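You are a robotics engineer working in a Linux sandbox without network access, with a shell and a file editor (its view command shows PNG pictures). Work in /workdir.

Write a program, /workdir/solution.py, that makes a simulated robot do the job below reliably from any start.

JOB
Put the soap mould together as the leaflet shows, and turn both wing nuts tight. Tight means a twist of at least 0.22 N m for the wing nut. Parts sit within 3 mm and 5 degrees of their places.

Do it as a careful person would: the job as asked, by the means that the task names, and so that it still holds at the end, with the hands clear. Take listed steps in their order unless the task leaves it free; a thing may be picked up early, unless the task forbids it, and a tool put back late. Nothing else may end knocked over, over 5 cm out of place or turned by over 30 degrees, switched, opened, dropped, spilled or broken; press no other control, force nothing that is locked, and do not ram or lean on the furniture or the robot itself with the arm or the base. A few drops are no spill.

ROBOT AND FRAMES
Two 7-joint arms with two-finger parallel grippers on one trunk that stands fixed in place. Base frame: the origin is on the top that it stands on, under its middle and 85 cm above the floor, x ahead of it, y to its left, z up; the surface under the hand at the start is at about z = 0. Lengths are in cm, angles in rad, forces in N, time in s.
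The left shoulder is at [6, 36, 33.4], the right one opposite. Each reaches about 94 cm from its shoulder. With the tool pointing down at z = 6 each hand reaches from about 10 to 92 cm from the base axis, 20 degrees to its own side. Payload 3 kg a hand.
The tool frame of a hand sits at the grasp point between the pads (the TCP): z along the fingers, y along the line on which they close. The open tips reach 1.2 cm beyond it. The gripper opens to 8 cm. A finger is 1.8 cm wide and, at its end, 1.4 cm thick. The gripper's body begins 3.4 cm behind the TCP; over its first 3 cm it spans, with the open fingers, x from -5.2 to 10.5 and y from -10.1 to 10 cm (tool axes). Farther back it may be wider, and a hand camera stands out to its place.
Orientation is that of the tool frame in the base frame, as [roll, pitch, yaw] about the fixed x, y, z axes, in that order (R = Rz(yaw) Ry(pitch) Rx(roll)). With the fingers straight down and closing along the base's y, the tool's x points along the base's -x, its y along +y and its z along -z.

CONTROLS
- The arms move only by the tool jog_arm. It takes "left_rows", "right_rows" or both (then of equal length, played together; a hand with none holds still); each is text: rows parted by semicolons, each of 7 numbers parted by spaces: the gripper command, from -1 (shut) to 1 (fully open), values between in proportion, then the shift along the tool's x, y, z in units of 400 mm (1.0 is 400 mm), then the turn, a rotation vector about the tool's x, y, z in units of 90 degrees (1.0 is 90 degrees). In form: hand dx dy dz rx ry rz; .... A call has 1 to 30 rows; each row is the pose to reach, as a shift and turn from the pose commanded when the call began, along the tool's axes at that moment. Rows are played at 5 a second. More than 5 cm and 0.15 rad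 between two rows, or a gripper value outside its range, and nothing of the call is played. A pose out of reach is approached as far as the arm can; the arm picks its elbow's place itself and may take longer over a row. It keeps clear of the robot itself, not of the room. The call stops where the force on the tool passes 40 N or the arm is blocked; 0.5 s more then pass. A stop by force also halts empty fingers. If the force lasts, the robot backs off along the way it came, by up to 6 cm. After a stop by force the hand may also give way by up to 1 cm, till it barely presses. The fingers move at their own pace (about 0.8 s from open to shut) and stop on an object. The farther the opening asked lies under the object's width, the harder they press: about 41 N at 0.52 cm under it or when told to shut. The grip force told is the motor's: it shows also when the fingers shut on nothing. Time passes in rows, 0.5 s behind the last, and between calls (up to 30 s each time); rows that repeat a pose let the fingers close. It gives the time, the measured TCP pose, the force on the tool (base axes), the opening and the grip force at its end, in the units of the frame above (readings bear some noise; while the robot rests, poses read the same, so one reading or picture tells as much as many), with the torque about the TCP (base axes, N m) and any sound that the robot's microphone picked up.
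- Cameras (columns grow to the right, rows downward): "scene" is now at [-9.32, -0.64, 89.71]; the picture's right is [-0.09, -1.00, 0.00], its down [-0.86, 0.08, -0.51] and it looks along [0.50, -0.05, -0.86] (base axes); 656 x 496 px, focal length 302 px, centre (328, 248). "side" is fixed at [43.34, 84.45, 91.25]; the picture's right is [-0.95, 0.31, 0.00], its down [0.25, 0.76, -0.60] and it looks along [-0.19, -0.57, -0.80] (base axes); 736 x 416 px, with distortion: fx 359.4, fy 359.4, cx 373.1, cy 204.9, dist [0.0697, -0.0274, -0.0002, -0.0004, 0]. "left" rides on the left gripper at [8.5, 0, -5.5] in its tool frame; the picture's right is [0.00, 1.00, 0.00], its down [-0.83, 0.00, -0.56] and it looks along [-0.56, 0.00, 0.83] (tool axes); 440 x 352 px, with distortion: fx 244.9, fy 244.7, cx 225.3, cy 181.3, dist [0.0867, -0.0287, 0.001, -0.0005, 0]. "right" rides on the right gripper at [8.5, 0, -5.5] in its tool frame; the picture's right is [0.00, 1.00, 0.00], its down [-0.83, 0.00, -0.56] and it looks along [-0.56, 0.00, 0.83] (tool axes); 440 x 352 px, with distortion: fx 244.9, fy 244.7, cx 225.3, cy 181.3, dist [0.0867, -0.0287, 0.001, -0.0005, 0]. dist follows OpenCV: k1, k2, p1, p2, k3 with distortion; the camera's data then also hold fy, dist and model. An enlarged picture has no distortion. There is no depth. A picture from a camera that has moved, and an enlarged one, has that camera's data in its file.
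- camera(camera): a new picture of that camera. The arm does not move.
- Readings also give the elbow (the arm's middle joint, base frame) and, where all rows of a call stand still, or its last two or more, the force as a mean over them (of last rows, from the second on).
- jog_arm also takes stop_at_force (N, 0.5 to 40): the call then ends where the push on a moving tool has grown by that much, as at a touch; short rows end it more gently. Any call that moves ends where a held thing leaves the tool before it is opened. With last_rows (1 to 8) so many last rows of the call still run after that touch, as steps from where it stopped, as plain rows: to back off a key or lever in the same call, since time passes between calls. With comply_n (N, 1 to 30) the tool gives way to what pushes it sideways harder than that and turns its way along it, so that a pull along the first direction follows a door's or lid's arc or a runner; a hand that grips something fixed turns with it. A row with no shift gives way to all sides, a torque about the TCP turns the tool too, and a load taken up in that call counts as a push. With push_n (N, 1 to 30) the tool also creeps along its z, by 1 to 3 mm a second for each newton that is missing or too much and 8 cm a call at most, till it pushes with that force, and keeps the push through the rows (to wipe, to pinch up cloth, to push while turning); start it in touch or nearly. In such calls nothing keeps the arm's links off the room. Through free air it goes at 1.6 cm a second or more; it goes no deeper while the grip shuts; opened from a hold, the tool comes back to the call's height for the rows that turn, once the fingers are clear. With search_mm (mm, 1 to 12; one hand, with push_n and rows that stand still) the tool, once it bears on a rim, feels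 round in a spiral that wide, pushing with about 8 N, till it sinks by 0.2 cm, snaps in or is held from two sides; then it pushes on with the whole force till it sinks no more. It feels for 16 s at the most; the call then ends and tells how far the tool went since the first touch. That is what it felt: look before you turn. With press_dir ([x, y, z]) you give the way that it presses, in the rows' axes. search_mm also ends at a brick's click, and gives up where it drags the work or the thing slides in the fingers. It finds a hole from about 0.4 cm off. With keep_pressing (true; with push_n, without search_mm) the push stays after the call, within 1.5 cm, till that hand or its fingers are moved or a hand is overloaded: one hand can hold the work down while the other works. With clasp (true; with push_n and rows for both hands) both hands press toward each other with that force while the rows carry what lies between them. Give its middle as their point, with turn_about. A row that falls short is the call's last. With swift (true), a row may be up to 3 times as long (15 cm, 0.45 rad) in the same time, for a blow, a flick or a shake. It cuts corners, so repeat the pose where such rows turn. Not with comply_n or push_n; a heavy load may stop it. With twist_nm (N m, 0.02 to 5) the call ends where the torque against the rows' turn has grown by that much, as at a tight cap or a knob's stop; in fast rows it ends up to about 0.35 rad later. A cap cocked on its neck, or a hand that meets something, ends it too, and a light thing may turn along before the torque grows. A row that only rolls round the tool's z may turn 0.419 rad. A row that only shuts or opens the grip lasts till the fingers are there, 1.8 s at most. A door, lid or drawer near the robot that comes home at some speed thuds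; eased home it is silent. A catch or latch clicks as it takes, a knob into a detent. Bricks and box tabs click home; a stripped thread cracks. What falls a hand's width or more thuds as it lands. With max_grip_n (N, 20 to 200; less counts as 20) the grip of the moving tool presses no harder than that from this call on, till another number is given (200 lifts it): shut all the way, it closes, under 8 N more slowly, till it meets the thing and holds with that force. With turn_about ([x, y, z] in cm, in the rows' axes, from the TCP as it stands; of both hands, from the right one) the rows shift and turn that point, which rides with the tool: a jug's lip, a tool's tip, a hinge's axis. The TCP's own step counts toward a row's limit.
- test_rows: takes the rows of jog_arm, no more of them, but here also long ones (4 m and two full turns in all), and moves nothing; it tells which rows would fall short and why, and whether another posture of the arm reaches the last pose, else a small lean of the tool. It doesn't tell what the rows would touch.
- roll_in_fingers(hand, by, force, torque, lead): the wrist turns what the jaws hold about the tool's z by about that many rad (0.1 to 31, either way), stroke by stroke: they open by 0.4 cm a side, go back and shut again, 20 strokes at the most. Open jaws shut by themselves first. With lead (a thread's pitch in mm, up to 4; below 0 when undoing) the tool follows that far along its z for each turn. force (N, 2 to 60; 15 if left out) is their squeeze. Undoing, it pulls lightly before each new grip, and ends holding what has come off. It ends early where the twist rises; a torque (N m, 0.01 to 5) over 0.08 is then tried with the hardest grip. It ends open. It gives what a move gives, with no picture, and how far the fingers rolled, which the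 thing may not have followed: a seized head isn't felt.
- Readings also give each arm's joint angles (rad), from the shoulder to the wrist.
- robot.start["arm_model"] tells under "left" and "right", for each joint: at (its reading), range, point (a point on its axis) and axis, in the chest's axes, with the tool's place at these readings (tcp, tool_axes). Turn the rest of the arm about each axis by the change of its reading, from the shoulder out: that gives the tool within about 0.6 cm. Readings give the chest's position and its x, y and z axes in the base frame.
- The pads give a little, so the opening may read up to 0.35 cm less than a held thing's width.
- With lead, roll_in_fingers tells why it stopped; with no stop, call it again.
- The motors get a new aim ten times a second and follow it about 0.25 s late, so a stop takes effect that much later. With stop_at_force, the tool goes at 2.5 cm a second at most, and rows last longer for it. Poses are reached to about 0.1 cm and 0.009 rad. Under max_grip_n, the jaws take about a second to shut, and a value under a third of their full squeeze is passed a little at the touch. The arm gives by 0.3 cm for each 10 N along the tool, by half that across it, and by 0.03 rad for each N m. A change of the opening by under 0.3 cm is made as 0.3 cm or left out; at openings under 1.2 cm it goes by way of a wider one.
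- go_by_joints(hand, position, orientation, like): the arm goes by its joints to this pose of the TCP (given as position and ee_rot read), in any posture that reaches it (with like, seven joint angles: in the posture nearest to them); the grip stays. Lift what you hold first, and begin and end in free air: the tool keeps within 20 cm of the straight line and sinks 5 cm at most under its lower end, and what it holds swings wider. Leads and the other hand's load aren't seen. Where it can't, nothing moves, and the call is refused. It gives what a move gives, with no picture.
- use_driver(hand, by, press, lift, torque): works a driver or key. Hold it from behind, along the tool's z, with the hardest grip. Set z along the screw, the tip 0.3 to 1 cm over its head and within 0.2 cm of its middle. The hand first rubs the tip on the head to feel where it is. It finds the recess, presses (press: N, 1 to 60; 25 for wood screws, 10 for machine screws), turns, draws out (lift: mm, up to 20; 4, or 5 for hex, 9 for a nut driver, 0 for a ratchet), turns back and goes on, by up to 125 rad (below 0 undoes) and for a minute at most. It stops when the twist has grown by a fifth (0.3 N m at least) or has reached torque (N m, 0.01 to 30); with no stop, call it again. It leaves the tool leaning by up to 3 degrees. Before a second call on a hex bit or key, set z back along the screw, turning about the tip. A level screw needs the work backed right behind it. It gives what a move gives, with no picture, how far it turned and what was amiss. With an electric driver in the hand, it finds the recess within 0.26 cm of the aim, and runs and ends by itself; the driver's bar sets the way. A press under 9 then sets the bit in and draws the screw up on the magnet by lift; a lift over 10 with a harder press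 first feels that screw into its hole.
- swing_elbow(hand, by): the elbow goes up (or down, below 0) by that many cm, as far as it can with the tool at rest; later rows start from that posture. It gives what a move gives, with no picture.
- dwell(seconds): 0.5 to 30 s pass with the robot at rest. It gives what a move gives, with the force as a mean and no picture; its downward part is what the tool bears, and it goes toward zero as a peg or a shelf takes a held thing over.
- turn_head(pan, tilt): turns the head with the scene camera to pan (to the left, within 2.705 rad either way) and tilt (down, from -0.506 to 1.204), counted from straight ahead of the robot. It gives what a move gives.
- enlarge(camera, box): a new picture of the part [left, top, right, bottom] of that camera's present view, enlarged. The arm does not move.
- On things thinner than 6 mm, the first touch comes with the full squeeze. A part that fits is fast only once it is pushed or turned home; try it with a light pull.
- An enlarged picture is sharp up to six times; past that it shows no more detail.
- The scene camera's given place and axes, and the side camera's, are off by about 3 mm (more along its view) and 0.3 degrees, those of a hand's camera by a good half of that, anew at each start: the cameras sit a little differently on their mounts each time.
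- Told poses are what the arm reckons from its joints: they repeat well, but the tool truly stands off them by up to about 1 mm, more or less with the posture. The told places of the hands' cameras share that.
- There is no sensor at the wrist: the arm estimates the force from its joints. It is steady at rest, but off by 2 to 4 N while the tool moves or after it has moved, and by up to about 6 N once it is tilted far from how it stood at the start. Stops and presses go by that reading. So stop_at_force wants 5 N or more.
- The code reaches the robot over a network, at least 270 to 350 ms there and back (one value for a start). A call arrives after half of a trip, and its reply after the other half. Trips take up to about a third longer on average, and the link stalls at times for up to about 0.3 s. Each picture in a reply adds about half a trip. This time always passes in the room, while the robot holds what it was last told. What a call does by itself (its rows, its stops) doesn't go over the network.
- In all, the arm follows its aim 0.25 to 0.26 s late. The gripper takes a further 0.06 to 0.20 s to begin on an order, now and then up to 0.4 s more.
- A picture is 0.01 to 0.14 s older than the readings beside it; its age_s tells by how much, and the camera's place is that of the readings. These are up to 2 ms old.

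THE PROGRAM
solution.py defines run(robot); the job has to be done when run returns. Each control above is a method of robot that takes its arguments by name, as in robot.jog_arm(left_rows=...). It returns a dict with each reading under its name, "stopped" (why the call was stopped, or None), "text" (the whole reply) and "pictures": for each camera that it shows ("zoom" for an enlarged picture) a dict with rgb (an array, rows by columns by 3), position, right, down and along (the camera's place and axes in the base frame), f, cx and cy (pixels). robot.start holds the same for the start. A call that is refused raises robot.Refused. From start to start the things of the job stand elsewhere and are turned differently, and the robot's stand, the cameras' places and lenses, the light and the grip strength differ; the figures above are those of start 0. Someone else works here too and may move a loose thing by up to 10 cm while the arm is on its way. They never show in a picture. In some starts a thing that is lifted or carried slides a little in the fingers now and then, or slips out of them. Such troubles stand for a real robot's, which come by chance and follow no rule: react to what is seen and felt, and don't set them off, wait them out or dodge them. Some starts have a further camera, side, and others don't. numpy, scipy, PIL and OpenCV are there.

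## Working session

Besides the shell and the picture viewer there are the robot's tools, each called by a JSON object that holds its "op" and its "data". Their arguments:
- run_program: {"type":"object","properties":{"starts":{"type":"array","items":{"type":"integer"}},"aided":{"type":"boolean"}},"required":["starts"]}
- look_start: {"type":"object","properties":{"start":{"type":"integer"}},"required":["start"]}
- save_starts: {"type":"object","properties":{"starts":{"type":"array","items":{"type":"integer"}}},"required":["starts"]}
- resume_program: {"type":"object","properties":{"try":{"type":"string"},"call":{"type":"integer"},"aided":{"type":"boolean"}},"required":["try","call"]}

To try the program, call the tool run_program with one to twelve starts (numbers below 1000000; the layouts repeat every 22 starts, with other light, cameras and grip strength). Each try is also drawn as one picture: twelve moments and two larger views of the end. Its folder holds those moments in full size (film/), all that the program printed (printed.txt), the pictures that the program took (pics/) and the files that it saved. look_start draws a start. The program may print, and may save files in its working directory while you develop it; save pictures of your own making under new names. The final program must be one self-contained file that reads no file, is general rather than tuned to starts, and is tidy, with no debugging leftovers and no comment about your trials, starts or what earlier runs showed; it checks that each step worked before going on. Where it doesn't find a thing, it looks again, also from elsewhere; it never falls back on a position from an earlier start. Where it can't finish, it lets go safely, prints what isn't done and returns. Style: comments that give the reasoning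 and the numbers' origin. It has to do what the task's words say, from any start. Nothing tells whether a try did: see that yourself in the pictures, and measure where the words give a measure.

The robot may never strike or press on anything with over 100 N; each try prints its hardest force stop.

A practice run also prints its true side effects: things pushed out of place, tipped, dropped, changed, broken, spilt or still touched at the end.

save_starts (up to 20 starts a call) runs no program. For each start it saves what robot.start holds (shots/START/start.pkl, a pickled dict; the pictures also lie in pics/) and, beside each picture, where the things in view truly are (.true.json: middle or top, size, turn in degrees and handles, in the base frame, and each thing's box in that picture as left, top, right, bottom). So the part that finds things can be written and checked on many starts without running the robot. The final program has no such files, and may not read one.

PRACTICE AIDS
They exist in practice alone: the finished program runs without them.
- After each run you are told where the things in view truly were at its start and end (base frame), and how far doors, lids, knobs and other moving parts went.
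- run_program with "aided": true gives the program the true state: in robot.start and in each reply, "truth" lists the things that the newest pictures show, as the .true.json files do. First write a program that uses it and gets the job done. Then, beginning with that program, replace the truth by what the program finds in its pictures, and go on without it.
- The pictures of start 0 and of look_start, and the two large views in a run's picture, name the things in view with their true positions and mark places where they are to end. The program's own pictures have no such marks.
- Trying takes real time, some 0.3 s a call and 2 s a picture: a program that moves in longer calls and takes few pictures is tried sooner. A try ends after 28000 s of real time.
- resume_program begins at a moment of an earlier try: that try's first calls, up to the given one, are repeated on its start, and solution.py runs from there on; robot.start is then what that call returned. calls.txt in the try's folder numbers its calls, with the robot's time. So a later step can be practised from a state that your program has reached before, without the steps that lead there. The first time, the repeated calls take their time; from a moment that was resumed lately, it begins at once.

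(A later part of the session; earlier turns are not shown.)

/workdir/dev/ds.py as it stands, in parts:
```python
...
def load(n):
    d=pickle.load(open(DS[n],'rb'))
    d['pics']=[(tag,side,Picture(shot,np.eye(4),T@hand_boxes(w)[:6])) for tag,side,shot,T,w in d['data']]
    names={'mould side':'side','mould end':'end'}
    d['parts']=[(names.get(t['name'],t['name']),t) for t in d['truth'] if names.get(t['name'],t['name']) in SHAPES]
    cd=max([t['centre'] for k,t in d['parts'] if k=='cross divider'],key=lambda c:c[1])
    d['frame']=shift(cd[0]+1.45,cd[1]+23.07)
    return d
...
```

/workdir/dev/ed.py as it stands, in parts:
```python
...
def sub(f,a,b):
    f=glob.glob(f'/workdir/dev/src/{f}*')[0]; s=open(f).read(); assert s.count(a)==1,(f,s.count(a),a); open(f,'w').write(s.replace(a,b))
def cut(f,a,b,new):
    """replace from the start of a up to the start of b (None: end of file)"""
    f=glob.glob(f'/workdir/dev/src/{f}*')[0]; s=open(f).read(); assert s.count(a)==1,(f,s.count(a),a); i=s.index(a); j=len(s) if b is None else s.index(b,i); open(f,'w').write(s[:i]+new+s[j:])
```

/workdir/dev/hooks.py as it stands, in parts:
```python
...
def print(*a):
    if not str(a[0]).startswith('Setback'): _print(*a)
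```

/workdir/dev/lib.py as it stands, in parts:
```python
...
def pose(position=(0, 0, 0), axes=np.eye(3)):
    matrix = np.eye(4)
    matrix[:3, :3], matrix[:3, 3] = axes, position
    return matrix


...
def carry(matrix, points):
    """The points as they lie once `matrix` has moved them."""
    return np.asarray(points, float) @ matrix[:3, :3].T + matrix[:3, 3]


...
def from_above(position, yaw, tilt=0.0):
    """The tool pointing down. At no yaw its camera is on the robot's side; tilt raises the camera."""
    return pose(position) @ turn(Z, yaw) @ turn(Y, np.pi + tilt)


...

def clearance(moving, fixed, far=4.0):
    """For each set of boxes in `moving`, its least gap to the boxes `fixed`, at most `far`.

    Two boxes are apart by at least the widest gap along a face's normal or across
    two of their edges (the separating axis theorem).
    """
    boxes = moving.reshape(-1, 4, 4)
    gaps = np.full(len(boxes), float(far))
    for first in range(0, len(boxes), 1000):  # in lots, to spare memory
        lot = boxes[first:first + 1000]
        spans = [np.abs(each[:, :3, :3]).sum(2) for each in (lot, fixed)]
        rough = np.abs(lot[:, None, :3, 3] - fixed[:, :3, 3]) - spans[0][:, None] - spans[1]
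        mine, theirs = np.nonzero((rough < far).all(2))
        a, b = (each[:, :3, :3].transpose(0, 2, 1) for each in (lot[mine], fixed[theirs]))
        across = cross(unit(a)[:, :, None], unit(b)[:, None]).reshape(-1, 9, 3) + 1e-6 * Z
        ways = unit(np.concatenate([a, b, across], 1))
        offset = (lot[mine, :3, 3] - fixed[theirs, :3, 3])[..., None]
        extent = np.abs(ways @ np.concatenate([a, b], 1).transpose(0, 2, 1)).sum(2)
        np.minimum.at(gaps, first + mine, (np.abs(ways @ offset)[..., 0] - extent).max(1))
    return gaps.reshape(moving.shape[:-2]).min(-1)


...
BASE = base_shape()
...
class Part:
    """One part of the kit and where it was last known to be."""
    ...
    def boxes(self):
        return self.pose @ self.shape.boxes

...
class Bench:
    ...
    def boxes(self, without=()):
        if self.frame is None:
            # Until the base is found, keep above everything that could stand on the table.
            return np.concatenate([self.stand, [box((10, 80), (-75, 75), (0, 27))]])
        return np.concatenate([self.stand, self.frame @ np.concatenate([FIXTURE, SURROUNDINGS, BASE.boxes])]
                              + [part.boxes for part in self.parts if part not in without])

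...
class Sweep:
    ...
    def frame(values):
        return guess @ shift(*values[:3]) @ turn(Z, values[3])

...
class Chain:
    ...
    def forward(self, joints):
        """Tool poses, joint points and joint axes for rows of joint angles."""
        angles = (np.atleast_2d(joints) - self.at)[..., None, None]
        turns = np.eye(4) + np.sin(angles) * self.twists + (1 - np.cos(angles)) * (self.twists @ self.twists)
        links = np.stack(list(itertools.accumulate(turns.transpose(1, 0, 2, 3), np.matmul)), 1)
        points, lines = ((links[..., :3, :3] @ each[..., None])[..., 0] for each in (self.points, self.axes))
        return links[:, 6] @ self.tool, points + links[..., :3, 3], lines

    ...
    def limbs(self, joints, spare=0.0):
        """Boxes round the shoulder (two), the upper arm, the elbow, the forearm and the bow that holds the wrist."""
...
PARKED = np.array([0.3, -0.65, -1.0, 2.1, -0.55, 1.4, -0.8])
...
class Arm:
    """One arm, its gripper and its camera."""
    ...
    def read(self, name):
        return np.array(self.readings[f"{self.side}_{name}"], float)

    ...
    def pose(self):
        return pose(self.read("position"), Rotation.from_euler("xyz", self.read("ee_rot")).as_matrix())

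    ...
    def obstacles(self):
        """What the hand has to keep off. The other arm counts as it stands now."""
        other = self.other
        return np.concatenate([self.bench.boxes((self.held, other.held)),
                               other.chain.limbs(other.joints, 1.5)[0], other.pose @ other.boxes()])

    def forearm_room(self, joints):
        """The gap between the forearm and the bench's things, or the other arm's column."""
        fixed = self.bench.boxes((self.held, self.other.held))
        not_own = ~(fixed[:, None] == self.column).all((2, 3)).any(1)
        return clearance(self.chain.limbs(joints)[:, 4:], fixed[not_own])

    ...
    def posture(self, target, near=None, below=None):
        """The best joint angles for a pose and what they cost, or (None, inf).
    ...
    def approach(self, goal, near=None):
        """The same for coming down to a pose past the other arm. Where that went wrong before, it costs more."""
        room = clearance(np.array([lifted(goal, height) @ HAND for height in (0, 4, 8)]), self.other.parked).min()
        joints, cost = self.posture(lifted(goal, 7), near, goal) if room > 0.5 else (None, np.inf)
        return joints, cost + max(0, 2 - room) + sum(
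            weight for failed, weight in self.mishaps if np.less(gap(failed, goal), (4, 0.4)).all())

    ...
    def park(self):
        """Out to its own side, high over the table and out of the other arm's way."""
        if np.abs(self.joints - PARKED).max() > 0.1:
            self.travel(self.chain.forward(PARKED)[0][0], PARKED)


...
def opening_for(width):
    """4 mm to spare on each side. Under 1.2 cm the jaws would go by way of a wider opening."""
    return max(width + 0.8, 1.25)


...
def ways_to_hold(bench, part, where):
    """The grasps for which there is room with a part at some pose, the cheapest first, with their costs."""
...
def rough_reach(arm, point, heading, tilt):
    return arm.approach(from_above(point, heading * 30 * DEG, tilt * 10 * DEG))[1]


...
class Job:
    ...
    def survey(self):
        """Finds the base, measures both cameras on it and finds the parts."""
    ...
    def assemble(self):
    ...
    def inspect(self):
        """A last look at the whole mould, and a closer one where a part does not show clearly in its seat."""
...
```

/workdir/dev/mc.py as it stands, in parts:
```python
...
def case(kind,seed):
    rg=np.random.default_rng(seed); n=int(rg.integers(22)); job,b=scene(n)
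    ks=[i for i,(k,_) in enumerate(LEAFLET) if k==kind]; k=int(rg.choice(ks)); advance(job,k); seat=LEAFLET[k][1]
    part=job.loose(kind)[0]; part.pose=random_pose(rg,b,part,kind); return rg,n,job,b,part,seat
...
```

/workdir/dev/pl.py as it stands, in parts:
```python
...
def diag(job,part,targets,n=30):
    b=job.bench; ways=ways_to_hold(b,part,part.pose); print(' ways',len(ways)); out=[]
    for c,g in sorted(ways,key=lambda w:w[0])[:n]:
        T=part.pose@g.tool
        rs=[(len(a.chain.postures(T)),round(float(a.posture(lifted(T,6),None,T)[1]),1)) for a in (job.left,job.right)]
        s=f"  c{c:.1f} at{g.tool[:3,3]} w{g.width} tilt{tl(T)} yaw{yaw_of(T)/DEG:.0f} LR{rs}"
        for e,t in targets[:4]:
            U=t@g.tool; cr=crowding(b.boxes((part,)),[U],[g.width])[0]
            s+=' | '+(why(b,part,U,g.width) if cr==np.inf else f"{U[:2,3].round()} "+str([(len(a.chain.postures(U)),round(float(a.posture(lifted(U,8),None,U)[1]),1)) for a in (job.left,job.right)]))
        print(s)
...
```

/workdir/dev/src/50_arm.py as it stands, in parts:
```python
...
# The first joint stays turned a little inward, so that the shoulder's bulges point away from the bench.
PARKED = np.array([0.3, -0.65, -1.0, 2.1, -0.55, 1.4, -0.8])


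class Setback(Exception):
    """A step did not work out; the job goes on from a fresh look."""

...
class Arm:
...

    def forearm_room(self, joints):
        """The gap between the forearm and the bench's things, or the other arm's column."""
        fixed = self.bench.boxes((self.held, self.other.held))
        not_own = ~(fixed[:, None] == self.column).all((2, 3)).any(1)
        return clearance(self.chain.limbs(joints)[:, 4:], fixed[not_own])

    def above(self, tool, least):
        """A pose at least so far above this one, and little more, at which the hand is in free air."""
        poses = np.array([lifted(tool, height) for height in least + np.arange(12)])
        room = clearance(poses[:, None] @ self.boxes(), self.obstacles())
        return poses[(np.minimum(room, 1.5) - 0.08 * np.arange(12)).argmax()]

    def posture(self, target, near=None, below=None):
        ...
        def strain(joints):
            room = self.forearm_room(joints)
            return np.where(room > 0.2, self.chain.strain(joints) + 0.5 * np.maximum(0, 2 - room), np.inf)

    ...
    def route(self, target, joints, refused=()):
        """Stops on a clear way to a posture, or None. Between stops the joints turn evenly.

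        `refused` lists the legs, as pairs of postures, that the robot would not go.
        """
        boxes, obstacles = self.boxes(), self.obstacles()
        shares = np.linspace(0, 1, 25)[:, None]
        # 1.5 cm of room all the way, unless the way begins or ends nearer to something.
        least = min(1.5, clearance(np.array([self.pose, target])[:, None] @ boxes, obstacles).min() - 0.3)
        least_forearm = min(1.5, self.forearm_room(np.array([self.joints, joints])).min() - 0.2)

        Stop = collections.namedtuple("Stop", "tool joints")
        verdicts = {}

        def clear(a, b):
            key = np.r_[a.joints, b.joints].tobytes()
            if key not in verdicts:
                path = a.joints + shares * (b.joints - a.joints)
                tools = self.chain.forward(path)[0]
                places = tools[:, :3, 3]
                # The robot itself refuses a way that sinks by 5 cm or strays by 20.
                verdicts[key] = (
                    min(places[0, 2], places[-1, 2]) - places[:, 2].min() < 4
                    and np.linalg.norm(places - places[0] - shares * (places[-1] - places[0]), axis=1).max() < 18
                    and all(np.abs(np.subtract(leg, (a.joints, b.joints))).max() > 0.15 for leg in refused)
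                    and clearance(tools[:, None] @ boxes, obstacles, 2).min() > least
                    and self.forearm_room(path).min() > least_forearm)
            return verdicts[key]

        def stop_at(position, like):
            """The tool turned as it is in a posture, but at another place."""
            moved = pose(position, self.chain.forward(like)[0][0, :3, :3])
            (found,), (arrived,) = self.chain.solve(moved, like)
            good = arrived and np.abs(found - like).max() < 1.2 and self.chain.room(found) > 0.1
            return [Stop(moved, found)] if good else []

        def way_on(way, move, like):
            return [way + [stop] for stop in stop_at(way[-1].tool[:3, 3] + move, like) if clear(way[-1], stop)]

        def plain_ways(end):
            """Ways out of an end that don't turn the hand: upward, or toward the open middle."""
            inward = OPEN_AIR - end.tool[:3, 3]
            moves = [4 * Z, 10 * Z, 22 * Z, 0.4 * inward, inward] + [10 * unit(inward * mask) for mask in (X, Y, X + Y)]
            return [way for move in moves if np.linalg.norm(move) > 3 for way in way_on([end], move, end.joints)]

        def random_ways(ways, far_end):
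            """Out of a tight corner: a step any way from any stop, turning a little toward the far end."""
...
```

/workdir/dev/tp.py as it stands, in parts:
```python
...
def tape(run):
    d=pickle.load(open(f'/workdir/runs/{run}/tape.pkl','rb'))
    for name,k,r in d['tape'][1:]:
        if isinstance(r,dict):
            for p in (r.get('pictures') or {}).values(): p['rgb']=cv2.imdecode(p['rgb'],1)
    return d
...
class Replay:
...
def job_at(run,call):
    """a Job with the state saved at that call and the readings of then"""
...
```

```bash
cd /workdir && cat dev/tp.py dev/pl.py | head -90
```

```text
from ds import *
def tape(run):
    d=pickle.load(open(f'/workdir/runs/{run}/tape.pkl','rb'))
    for name,k,r in d['tape'][1:]:
        if isinstance(r,dict):
            for p in (r.get('pictures') or {}).values(): p['rgb']=cv2.imdecode(p['rgb'],1)
    return d
class Refused(Exception): pass
class End(BaseException): pass
class Replay:
    Refused=Refused
    def __init__(s,d): s.t=d['tape']; s.start=s.t[0][2]; s.i=0
    def __getattr__(s,name):
        def call(**k):
            s.i+=1
            if s.i>=len(s.t) or s.t[s.i][0]!=name: raise End(f'{s.i} {name} {k}')
            r=s.t[s.i][2]
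            if isinstance(r,str): raise Refused(r)
            return r
        return call
def job_at(run,call):
    """a Job with the state saved at that call and the readings of then"""
    d=tape(run); job=Job(Replay(d)); s=pickle.loads(d['states'][call]); n=d['resume'][0] if d['resume'] else 0
    for i,(name,k,r) in enumerate(d['tape'][1:]):
        if n>=call: break
        if isinstance(r,dict):
            n+=1; job.left.robot.i=i+1
            if name not in('enlarge','camera','test_rows'): job.left.readings.update(r)
    job.bench.frame=s['frame']
    for q in s['parts']:
        p=Part(q['kind'],q['pose']); p.__dict__.update(q); job.bench.parts.append(p)
    for a in job.arms: a.__dict__.update(s['arms'][a.side])
    return job
import os,lib
def fits(run):
    """[(call,name,args,kwargs,result,truth)] with today's classes"""
    d=pickle.load(open(f'/workdir/runs/{run}/tape.pkl','rb')); cache={}
    def back(x):
        if isinstance(x,dict):
            if 'PIC' in x:
                p=Picture.__new__(Picture); p.__dict__.update(x['v']); p.fingers=[(CUBE,f) for f in p.fingers]
                if x['PIC'] not in cache: cache[x['PIC']]=cv2.imdecode(d['pics'][x['PIC']],1).astype(np.float32)
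                p.rgb=cache[x['PIC']]; return p
            if 'SHAPE' in x: n=x['SHAPE']; return assembly(n) if isinstance(n,tuple) else SHAPES.get(n) or getattr(lib,n)
            if 'BENCH' in x:
                b=Bench(); b.frame,b.stand,ps=x['BENCH']
                for q in ps: p=Part(q['kind'],q['pose']); p.__dict__.update(q); b.parts.append(p)
                return b
        return [back(y) for y in x] if isinstance(x,list) else x
    class F:
        def __init__(s,f): s.n,s.name,s.f,s.truth=f[0],f[1],f,f[5]
        a=property(lambda s: back(s.f[2])); k=property(lambda s:{n:back(v) for n,v in s.f[3].items()}); r=property(lambda s: back(s.f[4]))
    return [F(f) for f in d['fits']]
def overlay(p,items,k=1.5):
    k=k if p.size[0]<500 else k/2
    im=cv2.resize(bgr(p),None,fx=k,fy=k,interpolation=cv2.INTER_CUBIC)
    for j,(shape,where,h) in enumerate(items):
        pts,ac=p.edges_of(shape,where,h); s=edge_support(shape,where,p,h)
        for (u,v),g in zip((p.project(carry(where,pts))+.5)*k-.5,s):
            cv2.circle(im,(int(round(u*16)),int(round(v*16))),14,[(0,255,0),(255,255,0)][j%2] if g>.2 else (0,0,255),-1,cv2.LINE_AA,4)
    return im
from ds import *
import mock0,os
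def setup(n):
    f=f'/workdir/dev/cache_{n}.pkl'
    if not os.path.exists(f):
        d=cal(n); job=Job(mock0.Mock(n)); b=job.bench; b.frame=d['frame']; b.parts=bench_of(d).parts
        groups={}
        for t,s,p in d['pics']:
            if t[0]=='part': groups.setdefault((t[1],tuple(t[2])),[]).append(p)
        for (kind,m),ps in groups.items():
            w,q=recognise(kind,ps,np.array(m),b); w[2,3]+=(b.floor(carry(w,SHAPES[kind].corners))-carry(w,SHAPES[kind].corners)[:,2]).max(); b.parts.append(Part(kind,w))
        for k,t in d['parts']:
            if k=='clamp block' and not any(np.linalg.norm(p.middle-t['centre'])<1.5 for p in b.parts): b.parts.append(Part(k,guess_of(k,t)))
        pickle.dump((b.frame,[(p.kind,p.pose) for p in b.parts]),open(f,'wb'))
    job=Job(mock0.Mock(n)); job.bench.frame,ps=pickle.load(open(f,'rb')); job.bench.parts=[Part(*p) for p in ps]
    for p in job.bench.parts:
        if p.kind=='wing nut' and abs(p.pose[2,2])<.2 and abs(p.pose[2,0])<.05:
            p.pose=p.pose@turn(Z,NUT_ROLL*int(os.environ.get('R',1))); c=carry(p.pose,p.shape.corners); p.pose[2,3]+=(job.bench.floor(c)-c[:,2]).max()
    return job,job.bench
tl=lambda T: round(np.arctan2(T[2,0],-T[2,2])/DEG)
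def why(b,part,T,w):
    ob=b.boxes((part,)); out=[]
    c=np.min([[clearance(ob[:,None],h[None]) for h in lifted(T,z)@hand_boxes(opening_for(w))] for z in(0,1.5,3,5)],0)
    for nm,cc,o in(('f',c[:6],0),('b',c[6:],6)):
        i,j=np.unravel_index(cc.argmin(),cc.shape); out.append(f"{nm}{i+o}:{cc.min():.2f}@{(ob[j][:3,3]-b.frame[:3,3]).round().astype(int).tolist()}")
    return ' '.join(out)
def show(p):
    if p is None: return 'NONE'
    t=p.part.pose@p.grasp.tool; u=p.target@p.grasp.tool
```

```bash
cd /workdir && cat > dev/c1.py <<'E'
from tp import *
np.set_printoptions(suppress=True,precision=2,linewidth=200)
job=job_at('043_start146',382); a=job.left; d=tape('043_start146')
T=d['tape']; a.readings.update(T[383][2]); q0=a.joints; q1=np.array(T[384][1]['like']); qs=np.array(T[384][2]['left_joint angles'])
print('q0',q0,'\nq1',q1,'\nqs',qs,'\nshare',(qs-q0)/(q1-q0)); print(a.pose[:3,3], a.chain.forward(q0)[0][0,:3,3], 'stop',T[384][2]['left_position'],a.chain.forward(qs)[0][0,:3,3])
ob=a.obstacles(); bx=a.boxes()
for s in np.linspace(0,1,25):
    q=q0+s*(q1-q0); t=a.chain.forward(q)[0][0]; c=np.array([clearance(t@bx,o[None]) for o in ob]); k=c.argmin()
    print(f'{s:.2f}',t[:3,3],f'{c.min():.2f}',ob[k][:3,3], f'{a.forearm_room(q[None])[0]:.2f}')
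t=a.chain.forward(qs)[0][0]; print('at stop',clearance(t@bx,ob))
E
dev/py dev/c1.py
```

```text
q0 [ 0.26 -0.01  0.46  2.72  0.01  0.43 -2.02] 
q1 [ 0.41  0.79  0.9   2.11 -0.87  0.66 -0.86] 
qs [ 0.33  0.33  0.65  2.45 -0.37  0.55 -1.51] 
share [0.46 0.43 0.43 0.44 0.44 0.49 0.44]
[36.62  9.64 13.05] [36.56  9.66 13.  ] stop [29.64, -3.54, 8.66] [29.68 -3.54  8.69]
0.00 [36.56  9.66 13.  ] -0.13 [53.25 15.71 12.18] 4.00
0.04 [36.07  8.36 12.52] 0.41 [53.25 15.71 12.18] 4.00
0.08 [35.55  7.06 12.05] 0.92 [35.35  8.96  9.3 ] 4.00
0.12 [34.98  5.77 11.59] 0.53 [35.35  8.96  9.3 ] 4.00
0.17 [34.37  4.48 11.14] 1.23 [35.35  8.96  9.3 ] 4.00
0.21 [33.72  3.2  10.69] 2.04 [36.79  7.21  7.53] 4.00
0.25 [33.03  1.92 10.27] 1.78 [36.79 -1.79  4.53] 4.00
0.29 [32.31  0.66  9.86] 1.38 [36.79 -1.79  4.83] 4.00
0.33 [31.55 -0.6   9.47] 1.05 [30.99 -1.78  4.53] 4.00
0.38 [30.77 -1.84  9.1 ] 0.59 [30.99 -1.78  4.53] 4.00
0.42 [29.96 -3.08  8.75] 0.19 [36.79 -6.04  4.83] 4.00
0.46 [29.13 -4.3   8.42] -0.15 [30.99 -1.78  4.53] 4.00
0.50 [28.27 -5.52  8.12] 0.07 [30.99 -1.78  4.53] 4.00
0.54 [27.4  -6.72  7.85] -0.02 [ 36.79 -10.69   4.83] 4.00
0.58 [26.51 -7.91  7.6 ] 0.70 [ 36.79 -10.69   4.83] 4.00
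0.62 [25.62 -9.09  7.38] 1.78 [ 36.79 -10.69   4.83] 4.00
0.67 [ 24.71 -10.26   7.19] 2.64 [ 36.79 -10.79   7.53] 4.00
0.71 [ 23.8  -11.42   7.02] 2.66 [ 36.79 -10.79   7.53] 4.00
0.75 [ 22.88 -12.56   6.89] 3.20 [ 36.79 -13.24   6.08] 4.00
0.79 [ 21.97 -13.7    6.79] 3.22 [30.99 -1.78  4.53] 4.00
0.83 [ 21.06 -14.82   6.71] 3.11 [30.99 -1.78  4.53] 4.00
0.88 [ 20.17 -15.93   6.67] 3.04 [30.99 -1.78  4.53] 4.00
0.92 [ 19.28 -17.03   6.65] 2.99 [ 36.79 -10.69   4.83] 4.00
0.96 [ 18.41 -18.12   6.66] 3.18 [ 19.06 -18.58   1.2 ] 4.00
1.00 [ 17.56 -19.2    6.7 ] 3.19 [ 19.06 -18.58   1.2 ] 4.00
at stop 0.1044749628135504
```

```bash
cd /workdir
cp -r dev/src dev/src_bak_043
cat > dev/c2.py <<'E'
"""records the route queries of past runs"""
from tp import *
import lib,io,contextlib
old=Arm.route; oldab=Arm.above
for run in sys.argv[1:]:
    d=tape(run); rp=Replay(d); job=Job(rp); Q=[]
    def state():
        b=job.bench
        return dict(frame=b.frame,parts=[(p.kind,p.pose.copy()) for p in b.parts],
          readings={k:v for k,v in job.left.readings.items() if k.startswith(('left_','right_'))},
          held={a.side:(b.parts.index(a.held),a.hold.copy()) if a.held else None for a in job.arms},call=rp.i)
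    def route(a,target,joints,refused=()):
        r=old(a,target,joints,refused)
        Q.append(dict(state(),what='route',by=sys._getframe(1).f_code.co_name,by2=sys._getframe(2).f_code.co_name,side=a.side,target=target,joints=joints,refused=list(refused),old=r and [(s.tool,s.joints) for s in r])); return r
    def above(a,tool,least):
        r=oldab(a,tool,least); Q.append(dict(state(),what='above',by=sys._getframe(1).f_code.co_name,side=a.side,tool=tool,least=least,old=r)); return r
    Arm.route=route; Arm.above=above
    try:
        with contextlib.redirect_stdout(io.StringIO()):
            job.survey(); job.assemble(); job.inspect()
            for a in job.arms: a.park()
        end='end'
    except End as e: end=str(e)[:30]
    start={k:v for k,v in rp.start.items() if k!='pictures'}
    pickle.dump((start,Q),open(f'/workdir/dev/q_{run}.pkl','wb')); print(run,len(Q),rp.i,len(d['tape']),end,flush=True); rough_reach.cache_clear()
E
time dev/par dev/c2.py "043_start142 043_start143 043_start144 043_start145 042_start136" "043_start146 043_start147 043_start148 043_start149"
```

```text
043_start142 167 510 511 end
043_start143 172 503 504 end
043_start144 226 588 589 end
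043_start145 188 535 536 end
042_start136 202 550 551 end
043_start146 179 524 525 end
043_start147 208 586 587 end
043_start148 221 586 587 end
043_start149 212 582 583 end
real	6m17.824s
user	12m21.750s
sys	0m5.100s
```

```bash
cd /workdir && time dev/par dev/c2.py "042_start137 042_start138 042_start141 040_start45" "040_start89 040_start133 040_start108 040_start105"
```

```text
042_start137 192 557 558 end
042_start138 224 593 594 end
042_start141 188 549 550 end
040_start45 191 541 542 end
040_start89 145 395 555 395 jog_arm {'left_rows': '-0.
040_start133 196 565 566 end
040_start108 172 515 516 end
040_start105 195 563 564 end
real	6m37.193s
user	11m52.007s
sys	0m4.374s
```

```bash
cd /workdir && ls dev/q_*.pkl | wc -l && diff -rq dev/src dev/src_bak_043; cat dev/ed.py; cat > /tmp/edit.py <<'E'
from ed import *
sub('20','''def clearance(moving, fixed, far=4.0):
    """For each set of boxes in `moving`, its least gap to the boxes `fixed`, at most `far`.
''','''def clearance(moving, fixed, far=4.0, singly=False):
    """For each set of boxes in `moving`, its least gap to the boxes `fixed` (or to each singly), at most `far`.
''')
sub('20','''    gaps = np.full(len(boxes), float(far))
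''','''    gaps = np.full((len(boxes), len(fixed) if singly else 1), float(far))
''')
sub('20','''        np.minimum.at(gaps, first + mine, (np.abs(ways @ offset)[..., 0] - extent).max(1))
    return gaps.reshape(moving.shape[:-2]).min(-1)
''','''        np.minimum.at(gaps, (first + mine, theirs * singly), (np.abs(ways @ offset)[..., 0] - extent).max(1))
    gaps = gaps.reshape(*moving.shape[:-2], gaps.shape[1]).min(-2)
    return gaps if singly else gaps.min(-1)
''')
sub('50','''PARKED = np.array([0.3, -0.65, -1.0, 2.1, -0.55, 1.4, -0.8])
''','''PARKED = np.array([0.3, -0.65, -1.0, 2.1, -0.55, 1.4, -0.8])
# Moves by the joints are fast, and a touch on the way could pass 100 N. The arm's model is good
# to 0.6 cm and the joints lag unevenly by about as much, so such a move keeps this far off all things.
MARGIN = 1.5
''')
sub('50','''    def forearm_room(self, joints):
        """The gap between the forearm and the bench's things, or the other arm's column."""
        fixed = self.bench.boxes((self.held, self.other.held))
        not_own = ~(fixed[:, None] == self.column).all((2, 3)).any(1)
        return clearance(self.chain.limbs(joints)[:, 4:], fixed[not_own])
''','''    def forearm_gaps(self, joints):
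        """The gaps between the forearm and each of the bench's things and of the other arm's column."""
        fixed = self.bench.boxes((self.held, self.other.held))
        not_own = ~(fixed[:, None] == self.column).all((2, 3)).any(1)
        return clearance(self.chain.limbs(joints)[:, 4:], fixed[not_own], 2, singly=True)
''')
sub('50','''        room = clearance(poses[:, None] @ self.boxes(), self.obstacles())
        return poses[(np.minimum(room, 1.5) - 0.08 * np.arange(12)).argmax()]
''','''        gaps = clearance(poses[:, None] @ self.boxes(), self.obstacles(), MARGIN, singly=True)
        # A tall thing stays as near at every height; that is no reason to stay near the low ones, too.
        return poses[((gaps - gaps.max(0)).min(1) - 0.08 * np.arange(12)).argmax()]
''')
sub('50','''room = self.forearm_room(joints)''','''room = self.forearm_gaps(joints).min(1)''')
cut('50','''        boxes, obstacles = self.boxes(), self.obstacles()
        shares''','''        def stop_at(''','''        boxes, obstacles = self.boxes(), self.obstacles()
        Stop = collections.namedtuple("Stop", "tool joints")

        def gaps(path):
            tools = self.chain.forward(path)[0]
            return np.c_[clearance(tools[:, None] @ boxes, obstacles, 2, singly=True), self.forearm_gaps(path)]

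        def sweep(tools, others):
            """About how far the hand's rim, 10 cm out, goes from each of some poses to the others."""
            return np.linalg.norm((tools - others) * (7, 7, 7, 1), axis=(-2, -1))

        ends = np.array([self.joints, joints])
        end_tools, end_gaps, verdicts = self.chain.forward(ends)[0], gaps(ends), {}

        def keeps_off(path):
            """Only a thing that is within the margin at an end may be so on the way, and only near that end."""
            away = sweep(self.chain.forward(path)[0][:, None], end_tools)
            return (gaps(path) > np.minimum(MARGIN, (end_gaps - 0.3 + 0.1 * away[..., None]).min(1))).all()

        def clear(a, b):
            key = np.r_[a.joints, b.joints].tobytes()
            if key not in verdicts:
                path = np.linspace(a.joints, b.joints, 13)
                tools = self.chain.forward(path)[0]
                places, steps = tools[:, :3, 3], 12 * sweep(tools[1:], tools[:-1]).max() / MARGIN
                # The robot itself refuses a way that sinks by 5 cm or strays by 20.
                verdicts[key] = (
                    min(places[0, 2], places[-1, 2]) - places[:, 2].min() < 4
                    and np.linalg.norm(places - np.linspace(places[0], places[-1], 13), axis=1).max() < 18
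                    and all(np.abs(np.subtract(leg, (a.joints, b.joints))).max() > 0.15 for leg in refused)
                    and keeps_off(path) and (steps < 12 or keeps_off(np.linspace(a.joints, b.joints, int(steps) + 2))))
            return verdicts[key]

''')
E
PYTHONPATH=dev python /tmp/edit.py && grep -n "forearm_room" dev/src/*.py; sed -n '/def route/,/def stop_at/p' dev/src/50_arm.py | tail -12
```

```text
17
import glob
def sub(f,a,b):
    f=glob.glob(f'/workdir/dev/src/{f}*')[0]; s=open(f).read(); assert s.count(a)==1,(f,s.count(a),a); open(f,'w').write(s.replace(a,b))
def cut(f,a,b,new):
    """replace from the start of a up to the start of b (None: end of file)"""
    f=glob.glob(f'/workdir/dev/src/{f}*')[0]; s=open(f).read(); assert s.count(a)==1,(f,s.count(a),a); i=s.index(a); j=len(s) if b is None else s.index(b,i); open(f,'w').write(s[:i]+new+s[j:])
                path = np.linspace(a.joints, b.joints, 13)
                tools = self.chain.forward(path)[0]
                places, steps = tools[:, :3, 3], 12 * sweep(tools[1:], tools[:-1]).max() / MARGIN
                # The robot itself refuses a way that sinks by 5 cm or strays by 20.
                verdicts[key] = (
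                    min(places[0, 2], places[-1, 2]) - places[:, 2].min() < 4
                    and np.linalg.norm(places - np.linspace(places[0], places[-1], 13), axis=1).max() < 18
                    and all(np.abs(np.subtract(leg, (a.joints, b.joints))).max() > 0.15 for leg in refused)
                    and keeps_off(path) and (steps < 12 or keeps_off(np.linspace(a.joints, b.joints, int(steps) + 2))))
            return verdicts[key]

        def stop_at(position, like):
```

```bash
cd /workdir && cat > dev/c3.py <<'E'
"""old and new routes on the recorded queries"""
from tp import *
import glob,types
np.set_printoptions(suppress=True,precision=2,linewidth=200)
def setup(start,q):
    job=Job(types.SimpleNamespace(start=start)); b=job.bench; job.left.readings.update(q['readings'])
    b.frame=q['frame']; b.parts=[Part(*p) for p in q['parts']]
    for a in job.arms:
        if q['held'][a.side]: a.held,a.hold=b.parts[q['held'][a.side][0]],q['held'][a.side][1]
    return job,getattr(job,q['side'])
def audit(a,stops):
    """least gap (hand, forearm) further than 5 cm from both ends, and anywhere to the parts/base"""
    qs=[a.joints]+[s[1] for s in stops]; path=np.concatenate([np.linspace(x,y,80) for x,y in zip(qs,qs[1:])]); t=a.chain.forward(path)[0]
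    g=clearance(t[:,None]@a.boxes(),a.obstacles()); f=a.forearm_gaps(path).min(1)
    away=np.minimum(*(np.linalg.norm(t[:,:3,3]-e[:3,3],axis=1) for e in (t[0],t[-1])))
    real=[p.boxes for p in a.bench.parts if p not in (a.held,a.other.held)]
    r=clearance(t[:,None]@a.boxes(),np.concatenate(real+[a.bench.frame@BASE.boxes])).min() if a.bench.frame is not None else 4
    return g[away>5].min(initial=4),f[away>5].min(initial=4),r
if __name__=='__main__':
  fs=sorted(glob.glob('/workdir/dev/q_*.pkl'))[int(sys.argv[1])::2]; A=[]; ab=[]
  for f in fs:
    start,Q=pickle.load(open(f,'rb')); name=f[-16:-4]
    for k,q in enumerate(Q):
        job,a=setup(start,q)
        if q['what']=='above':
            r=a.above(q['tool'],q['least']); ab.append(round(r[2,3]-q['old'][2,3])); continue
        if q['by']!='travel' or not q['old']: continue
        t0=time.time(); r=a.route(q['target'],q['joints'],q['refused']); dt=time.time()-t0
        o=audit(a,q['old']); n=audit(a,r) if r else (np.nan,)*3
        A.append((*o,*n,len(q['old']),len(r or []),dt))
        if not r or min(o)<.7 or min(n)<.7 or dt>5: print(name,k,q['call'],q['by2'],'old',np.array(o),len(q['old']),'new',np.array(n),len(r or []),f'{dt:.1f}s',flush=True)
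  A=np.array(A); print(len(A),'none',(A[:,7]==0).sum(),'<1: ',(A[:,:6]<1).sum(0),'min',np.nanmin(A[:,:6],0),'legs',A[:,6:8].mean(0),'t',A[:,8].mean(),A[:,8].max(),'above',collections.Counter(ab))
E
time timeout 570 dev/par dev/c3.py 0 1 | cut -c1-200
```

```text
042_start141 149 412 hover old [0.57 2.   0.57] 1 new [2.43 2.   2.12] 2 0.0s
043_start145 159 408 hover old [0.69 2.   0.69] 1 new [2.58 2.   2.13] 2 0.0s
043_start149 156 326 go_look old [0.68 2.   2.64] 3 new [2.23 2.   2.64] 4 0.2s
612 none 0 <1:  [6 0 2 0 0 0] min [0.57 1.43 0.57 1.32 1.43 1.26] legs [1.67 1.7 ] t 0.03803337204690073 0.3233022689819336 above Counter({0: 576})
043_start144 147 286 park old [0.63 2.   1.41] 4 new [1.26 2.   1.41] 3 0.1s
043_start144 186 442 hover old [0.94 2.   0.57] 2 new [1.06 2.   2.24] 3 0.1s
043_start146 132 383 hover old [-0.32  2.   -0.32] 1 new [1.59 2.   2.15] 2 0.1s
043_start148 106 241 hover old [1.2  2.   0.69] 1 new [2.17 2.   1.57] 2 0.0s
043_start148 125 276 go_look old [0.28 2.   3.25] 1 new [4.   4.   2.27] 2 0.1s
043_start148 174 431 park old [0.69 2.   2.38] 3 new [2.11 2.   2.35] 4 0.1s
559 none 0 <1:  [7 0 3 0 0 0] min [-0.32  1.54 -0.32  1.06  1.53  1.23] legs [1.71 1.74] t 0.040653463339762955 0.37323880195617676 above Counter({0: 520})
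real	0m44.257s
user	1m22.251s
sys	0m2.609s
```

```bash
cd /workdir && cat > /tmp/edit.py <<'E'
from ed import *
sub('50','''fixed[not_own], 2, singly=True)''','''fixed[not_own], MARGIN + 1, singly=True)''')
sub('50','''            tools = self.chain.forward(path)[0]
            return np.c_[clearance(tools[:, None] @ boxes, obstacles, 2, singly=True), self.forearm_gaps(path)]
''','''            hands = self.chain.forward(path)[0][:, None] @ boxes
            return np.c_[clearance(hands, obstacles, MARGIN + 1, singly=True), self.forearm_gaps(path)]
''')
E
PYTHONPATH=dev python /tmp/edit.py && cat > dev/c4.py <<'E'
"""routes to and from random tight grasps: old rule, and new rule at several margins"""
from mc import *
import glob,types
src=''.join(open(f).read() for f in sorted(glob.glob('/workdir/dev/src_bak_043/*.py'))); old=types.ModuleType('old'); exec(src,old.__dict__)
def put(a,q,w):
    t=a.chain.forward(q)[0][0]; a.readings.update({f'{a.side}_joint angles':q,f'{a.side}_position':t[:3,3],f'{a.side}_ee_rot':Rotation.from_matrix(t[:3,:3]).as_euler('xyz'),f'{a.side}_gripper_width':w}); return t
Arm.forearm_room=lambda s,j: s.forearm_gaps(j).min(1)
kind={'nut':'wing nut','block':'clamp block'}.get(sys.argv[1],sys.argv[1]); res=collections.defaultdict(list); t00=time.time()
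for seed in range(int(sys.argv[2]),999):
    if time.time()-t00>480: break
    rg,n,job,b,part,seat=case(kind,seed); ways=ways_to_hold(b,part,part.pose); rg.shuffle(ways) if False else None
    for a in job.arms:
        lib.MARGIN=1.5; put(a.other,PARKED,4)
        cand=[(c+a.approach(part.pose@g.tool)[1],g) for c,g in [ways[i] for i in rg.permutation(len(ways))[:12]]]; cand=[x for x in cand if x[0]<np.inf]
        if not cand: continue
        c,g=min(cand,key=lambda x:x[0]); w=opening_for(g.width); goal=part.pose@g.tool; put(a,PARKED,w)
        T=a.above(goal,5); q,_=a.posture(T,PARKED,goal)
        if q is None: continue
        mid=from_above(carry(b.frame,(0,11.45*rg.choice([-1,1]),14)),rg.uniform(-1.5,1.5)); qm,_=a.posture(mid,q)
        for nm,q0,q1 in [('park>',PARKED,q),('>park',q,PARKED)]+([('stud>',qm,q),('>stud',q,qm)] if qm is not None else []):
            put(a,q0,w); T1=a.chain.forward(q1)[0][0]; out=[]
            for m in ('old',1.5,2,2.5):
                lib.MARGIN=1.5 if m=='old' else m; t0=time.time(); r=(old.Arm.route if m=='old' else Arm.route)(a,T1,q1); res[m].append((r is None,len(r or []),time.time()-t0)); out.append(len(r or []))
            if 0 in out: print(seed,a.side,nm,goal[:3,3].round(),f'c{c:.1f}',out,flush=True)
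for m,v in res.items(): v=np.array(v); print(kind,m,len(v),'none',v[:,0].sum(),'legs',v[:,1].mean().round(2),'t',v[:,2].mean().round(2),v[:,2].max().round(1))
E
time NEAR=1 timeout 575 dev/par dev/c4.py "nut 0" "block 0" | cut -c1-160 | tail -60
```

```text
21 right park> [24. 16.  3.] c1.7 [3, 3, 0, 0]
21 right stud> [24. 16.  3.] c1.7 [2, 2, 6, 0]
21 right >stud [24. 16.  3.] c1.7 [2, 2, 5, 0]
34 right stud> [ 29. -19.   2.] c6.4 [8, 8, 5, 0]
52 left >park [19. -5.  2.] c4.2 [8, 8, 5, 0]
52 left stud> [19. -5.  2.] c4.2 [3, 3, 4, 0]
52 left >stud [19. -5.  2.] c4.2 [3, 3, 5, 0]
74 right park> [18.  8.  2.] c3.8 [4, 4, 4, 0]
85 right park> [16. -3.  2.] c6.1 [5, 4, 4, 0]
99 left >park [19. -6.  3.] c3.8 [5, 6, 6, 0]
99 left stud> [19. -6.  3.] c3.8 [2, 2, 5, 0]
125 right stud> [ 22. -11.   3.] c3.5 [5, 5, 6, 0]
125 right >stud [ 22. -11.   3.] c3.5 [6, 5, 6, 0]
165 right park> [19.  7.  2.] c4.7 [4, 4, 5, 0]
wing nut old 778 none 0.0 legs 2.79 t 0.11 1.0
wing nut 1.5 778 none 0.0 legs 2.86 t 0.12 1.2
wing nut 2 778 none 1.0 legs 3.07 t 0.14 2.8
wing nut 2.5 778 none 14.0 legs 3.21 t 0.2 3.1
8 left park> [15. -4.  3.] c2.4 [3, 6, 6, 0]
133 right park> [25. 11.  3.] c1.0 [3, 3, 4, 0]
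133 right >park [25. 11.  3.] c1.0 [3, 3, 4, 0]
133 right stud> [25. 11.  3.] c1.0 [2, 2, 2, 0]
133 left park> [25. 11.  3.] c3.5 [4, 4, 4, 0]
165 right park> [20.  7.  3.] c1.9 [4, 4, 5, 0]
165 right >park [20.  7.  3.] c1.9 [4, 4, 4, 0]
165 right stud> [20.  7.  3.] c1.9 [2, 2, 5, 0]
165 right >stud [20.  7.  3.] c1.9 [2, 2, 6, 0]
clamp block old 1130 none 0.0 legs 2.42 t 0.08 1.4
clamp block 1.5 1130 none 0.0 legs 2.49 t 0.09 1.6
clamp block 2 1130 none 0.0 legs 2.68 t 0.1 1.3
clamp block 2.5 1130 none 9.0 legs 2.85 t 0.13 2.6
real	8m7.895s
user	15m54.755s
sys	0m0.969s
```

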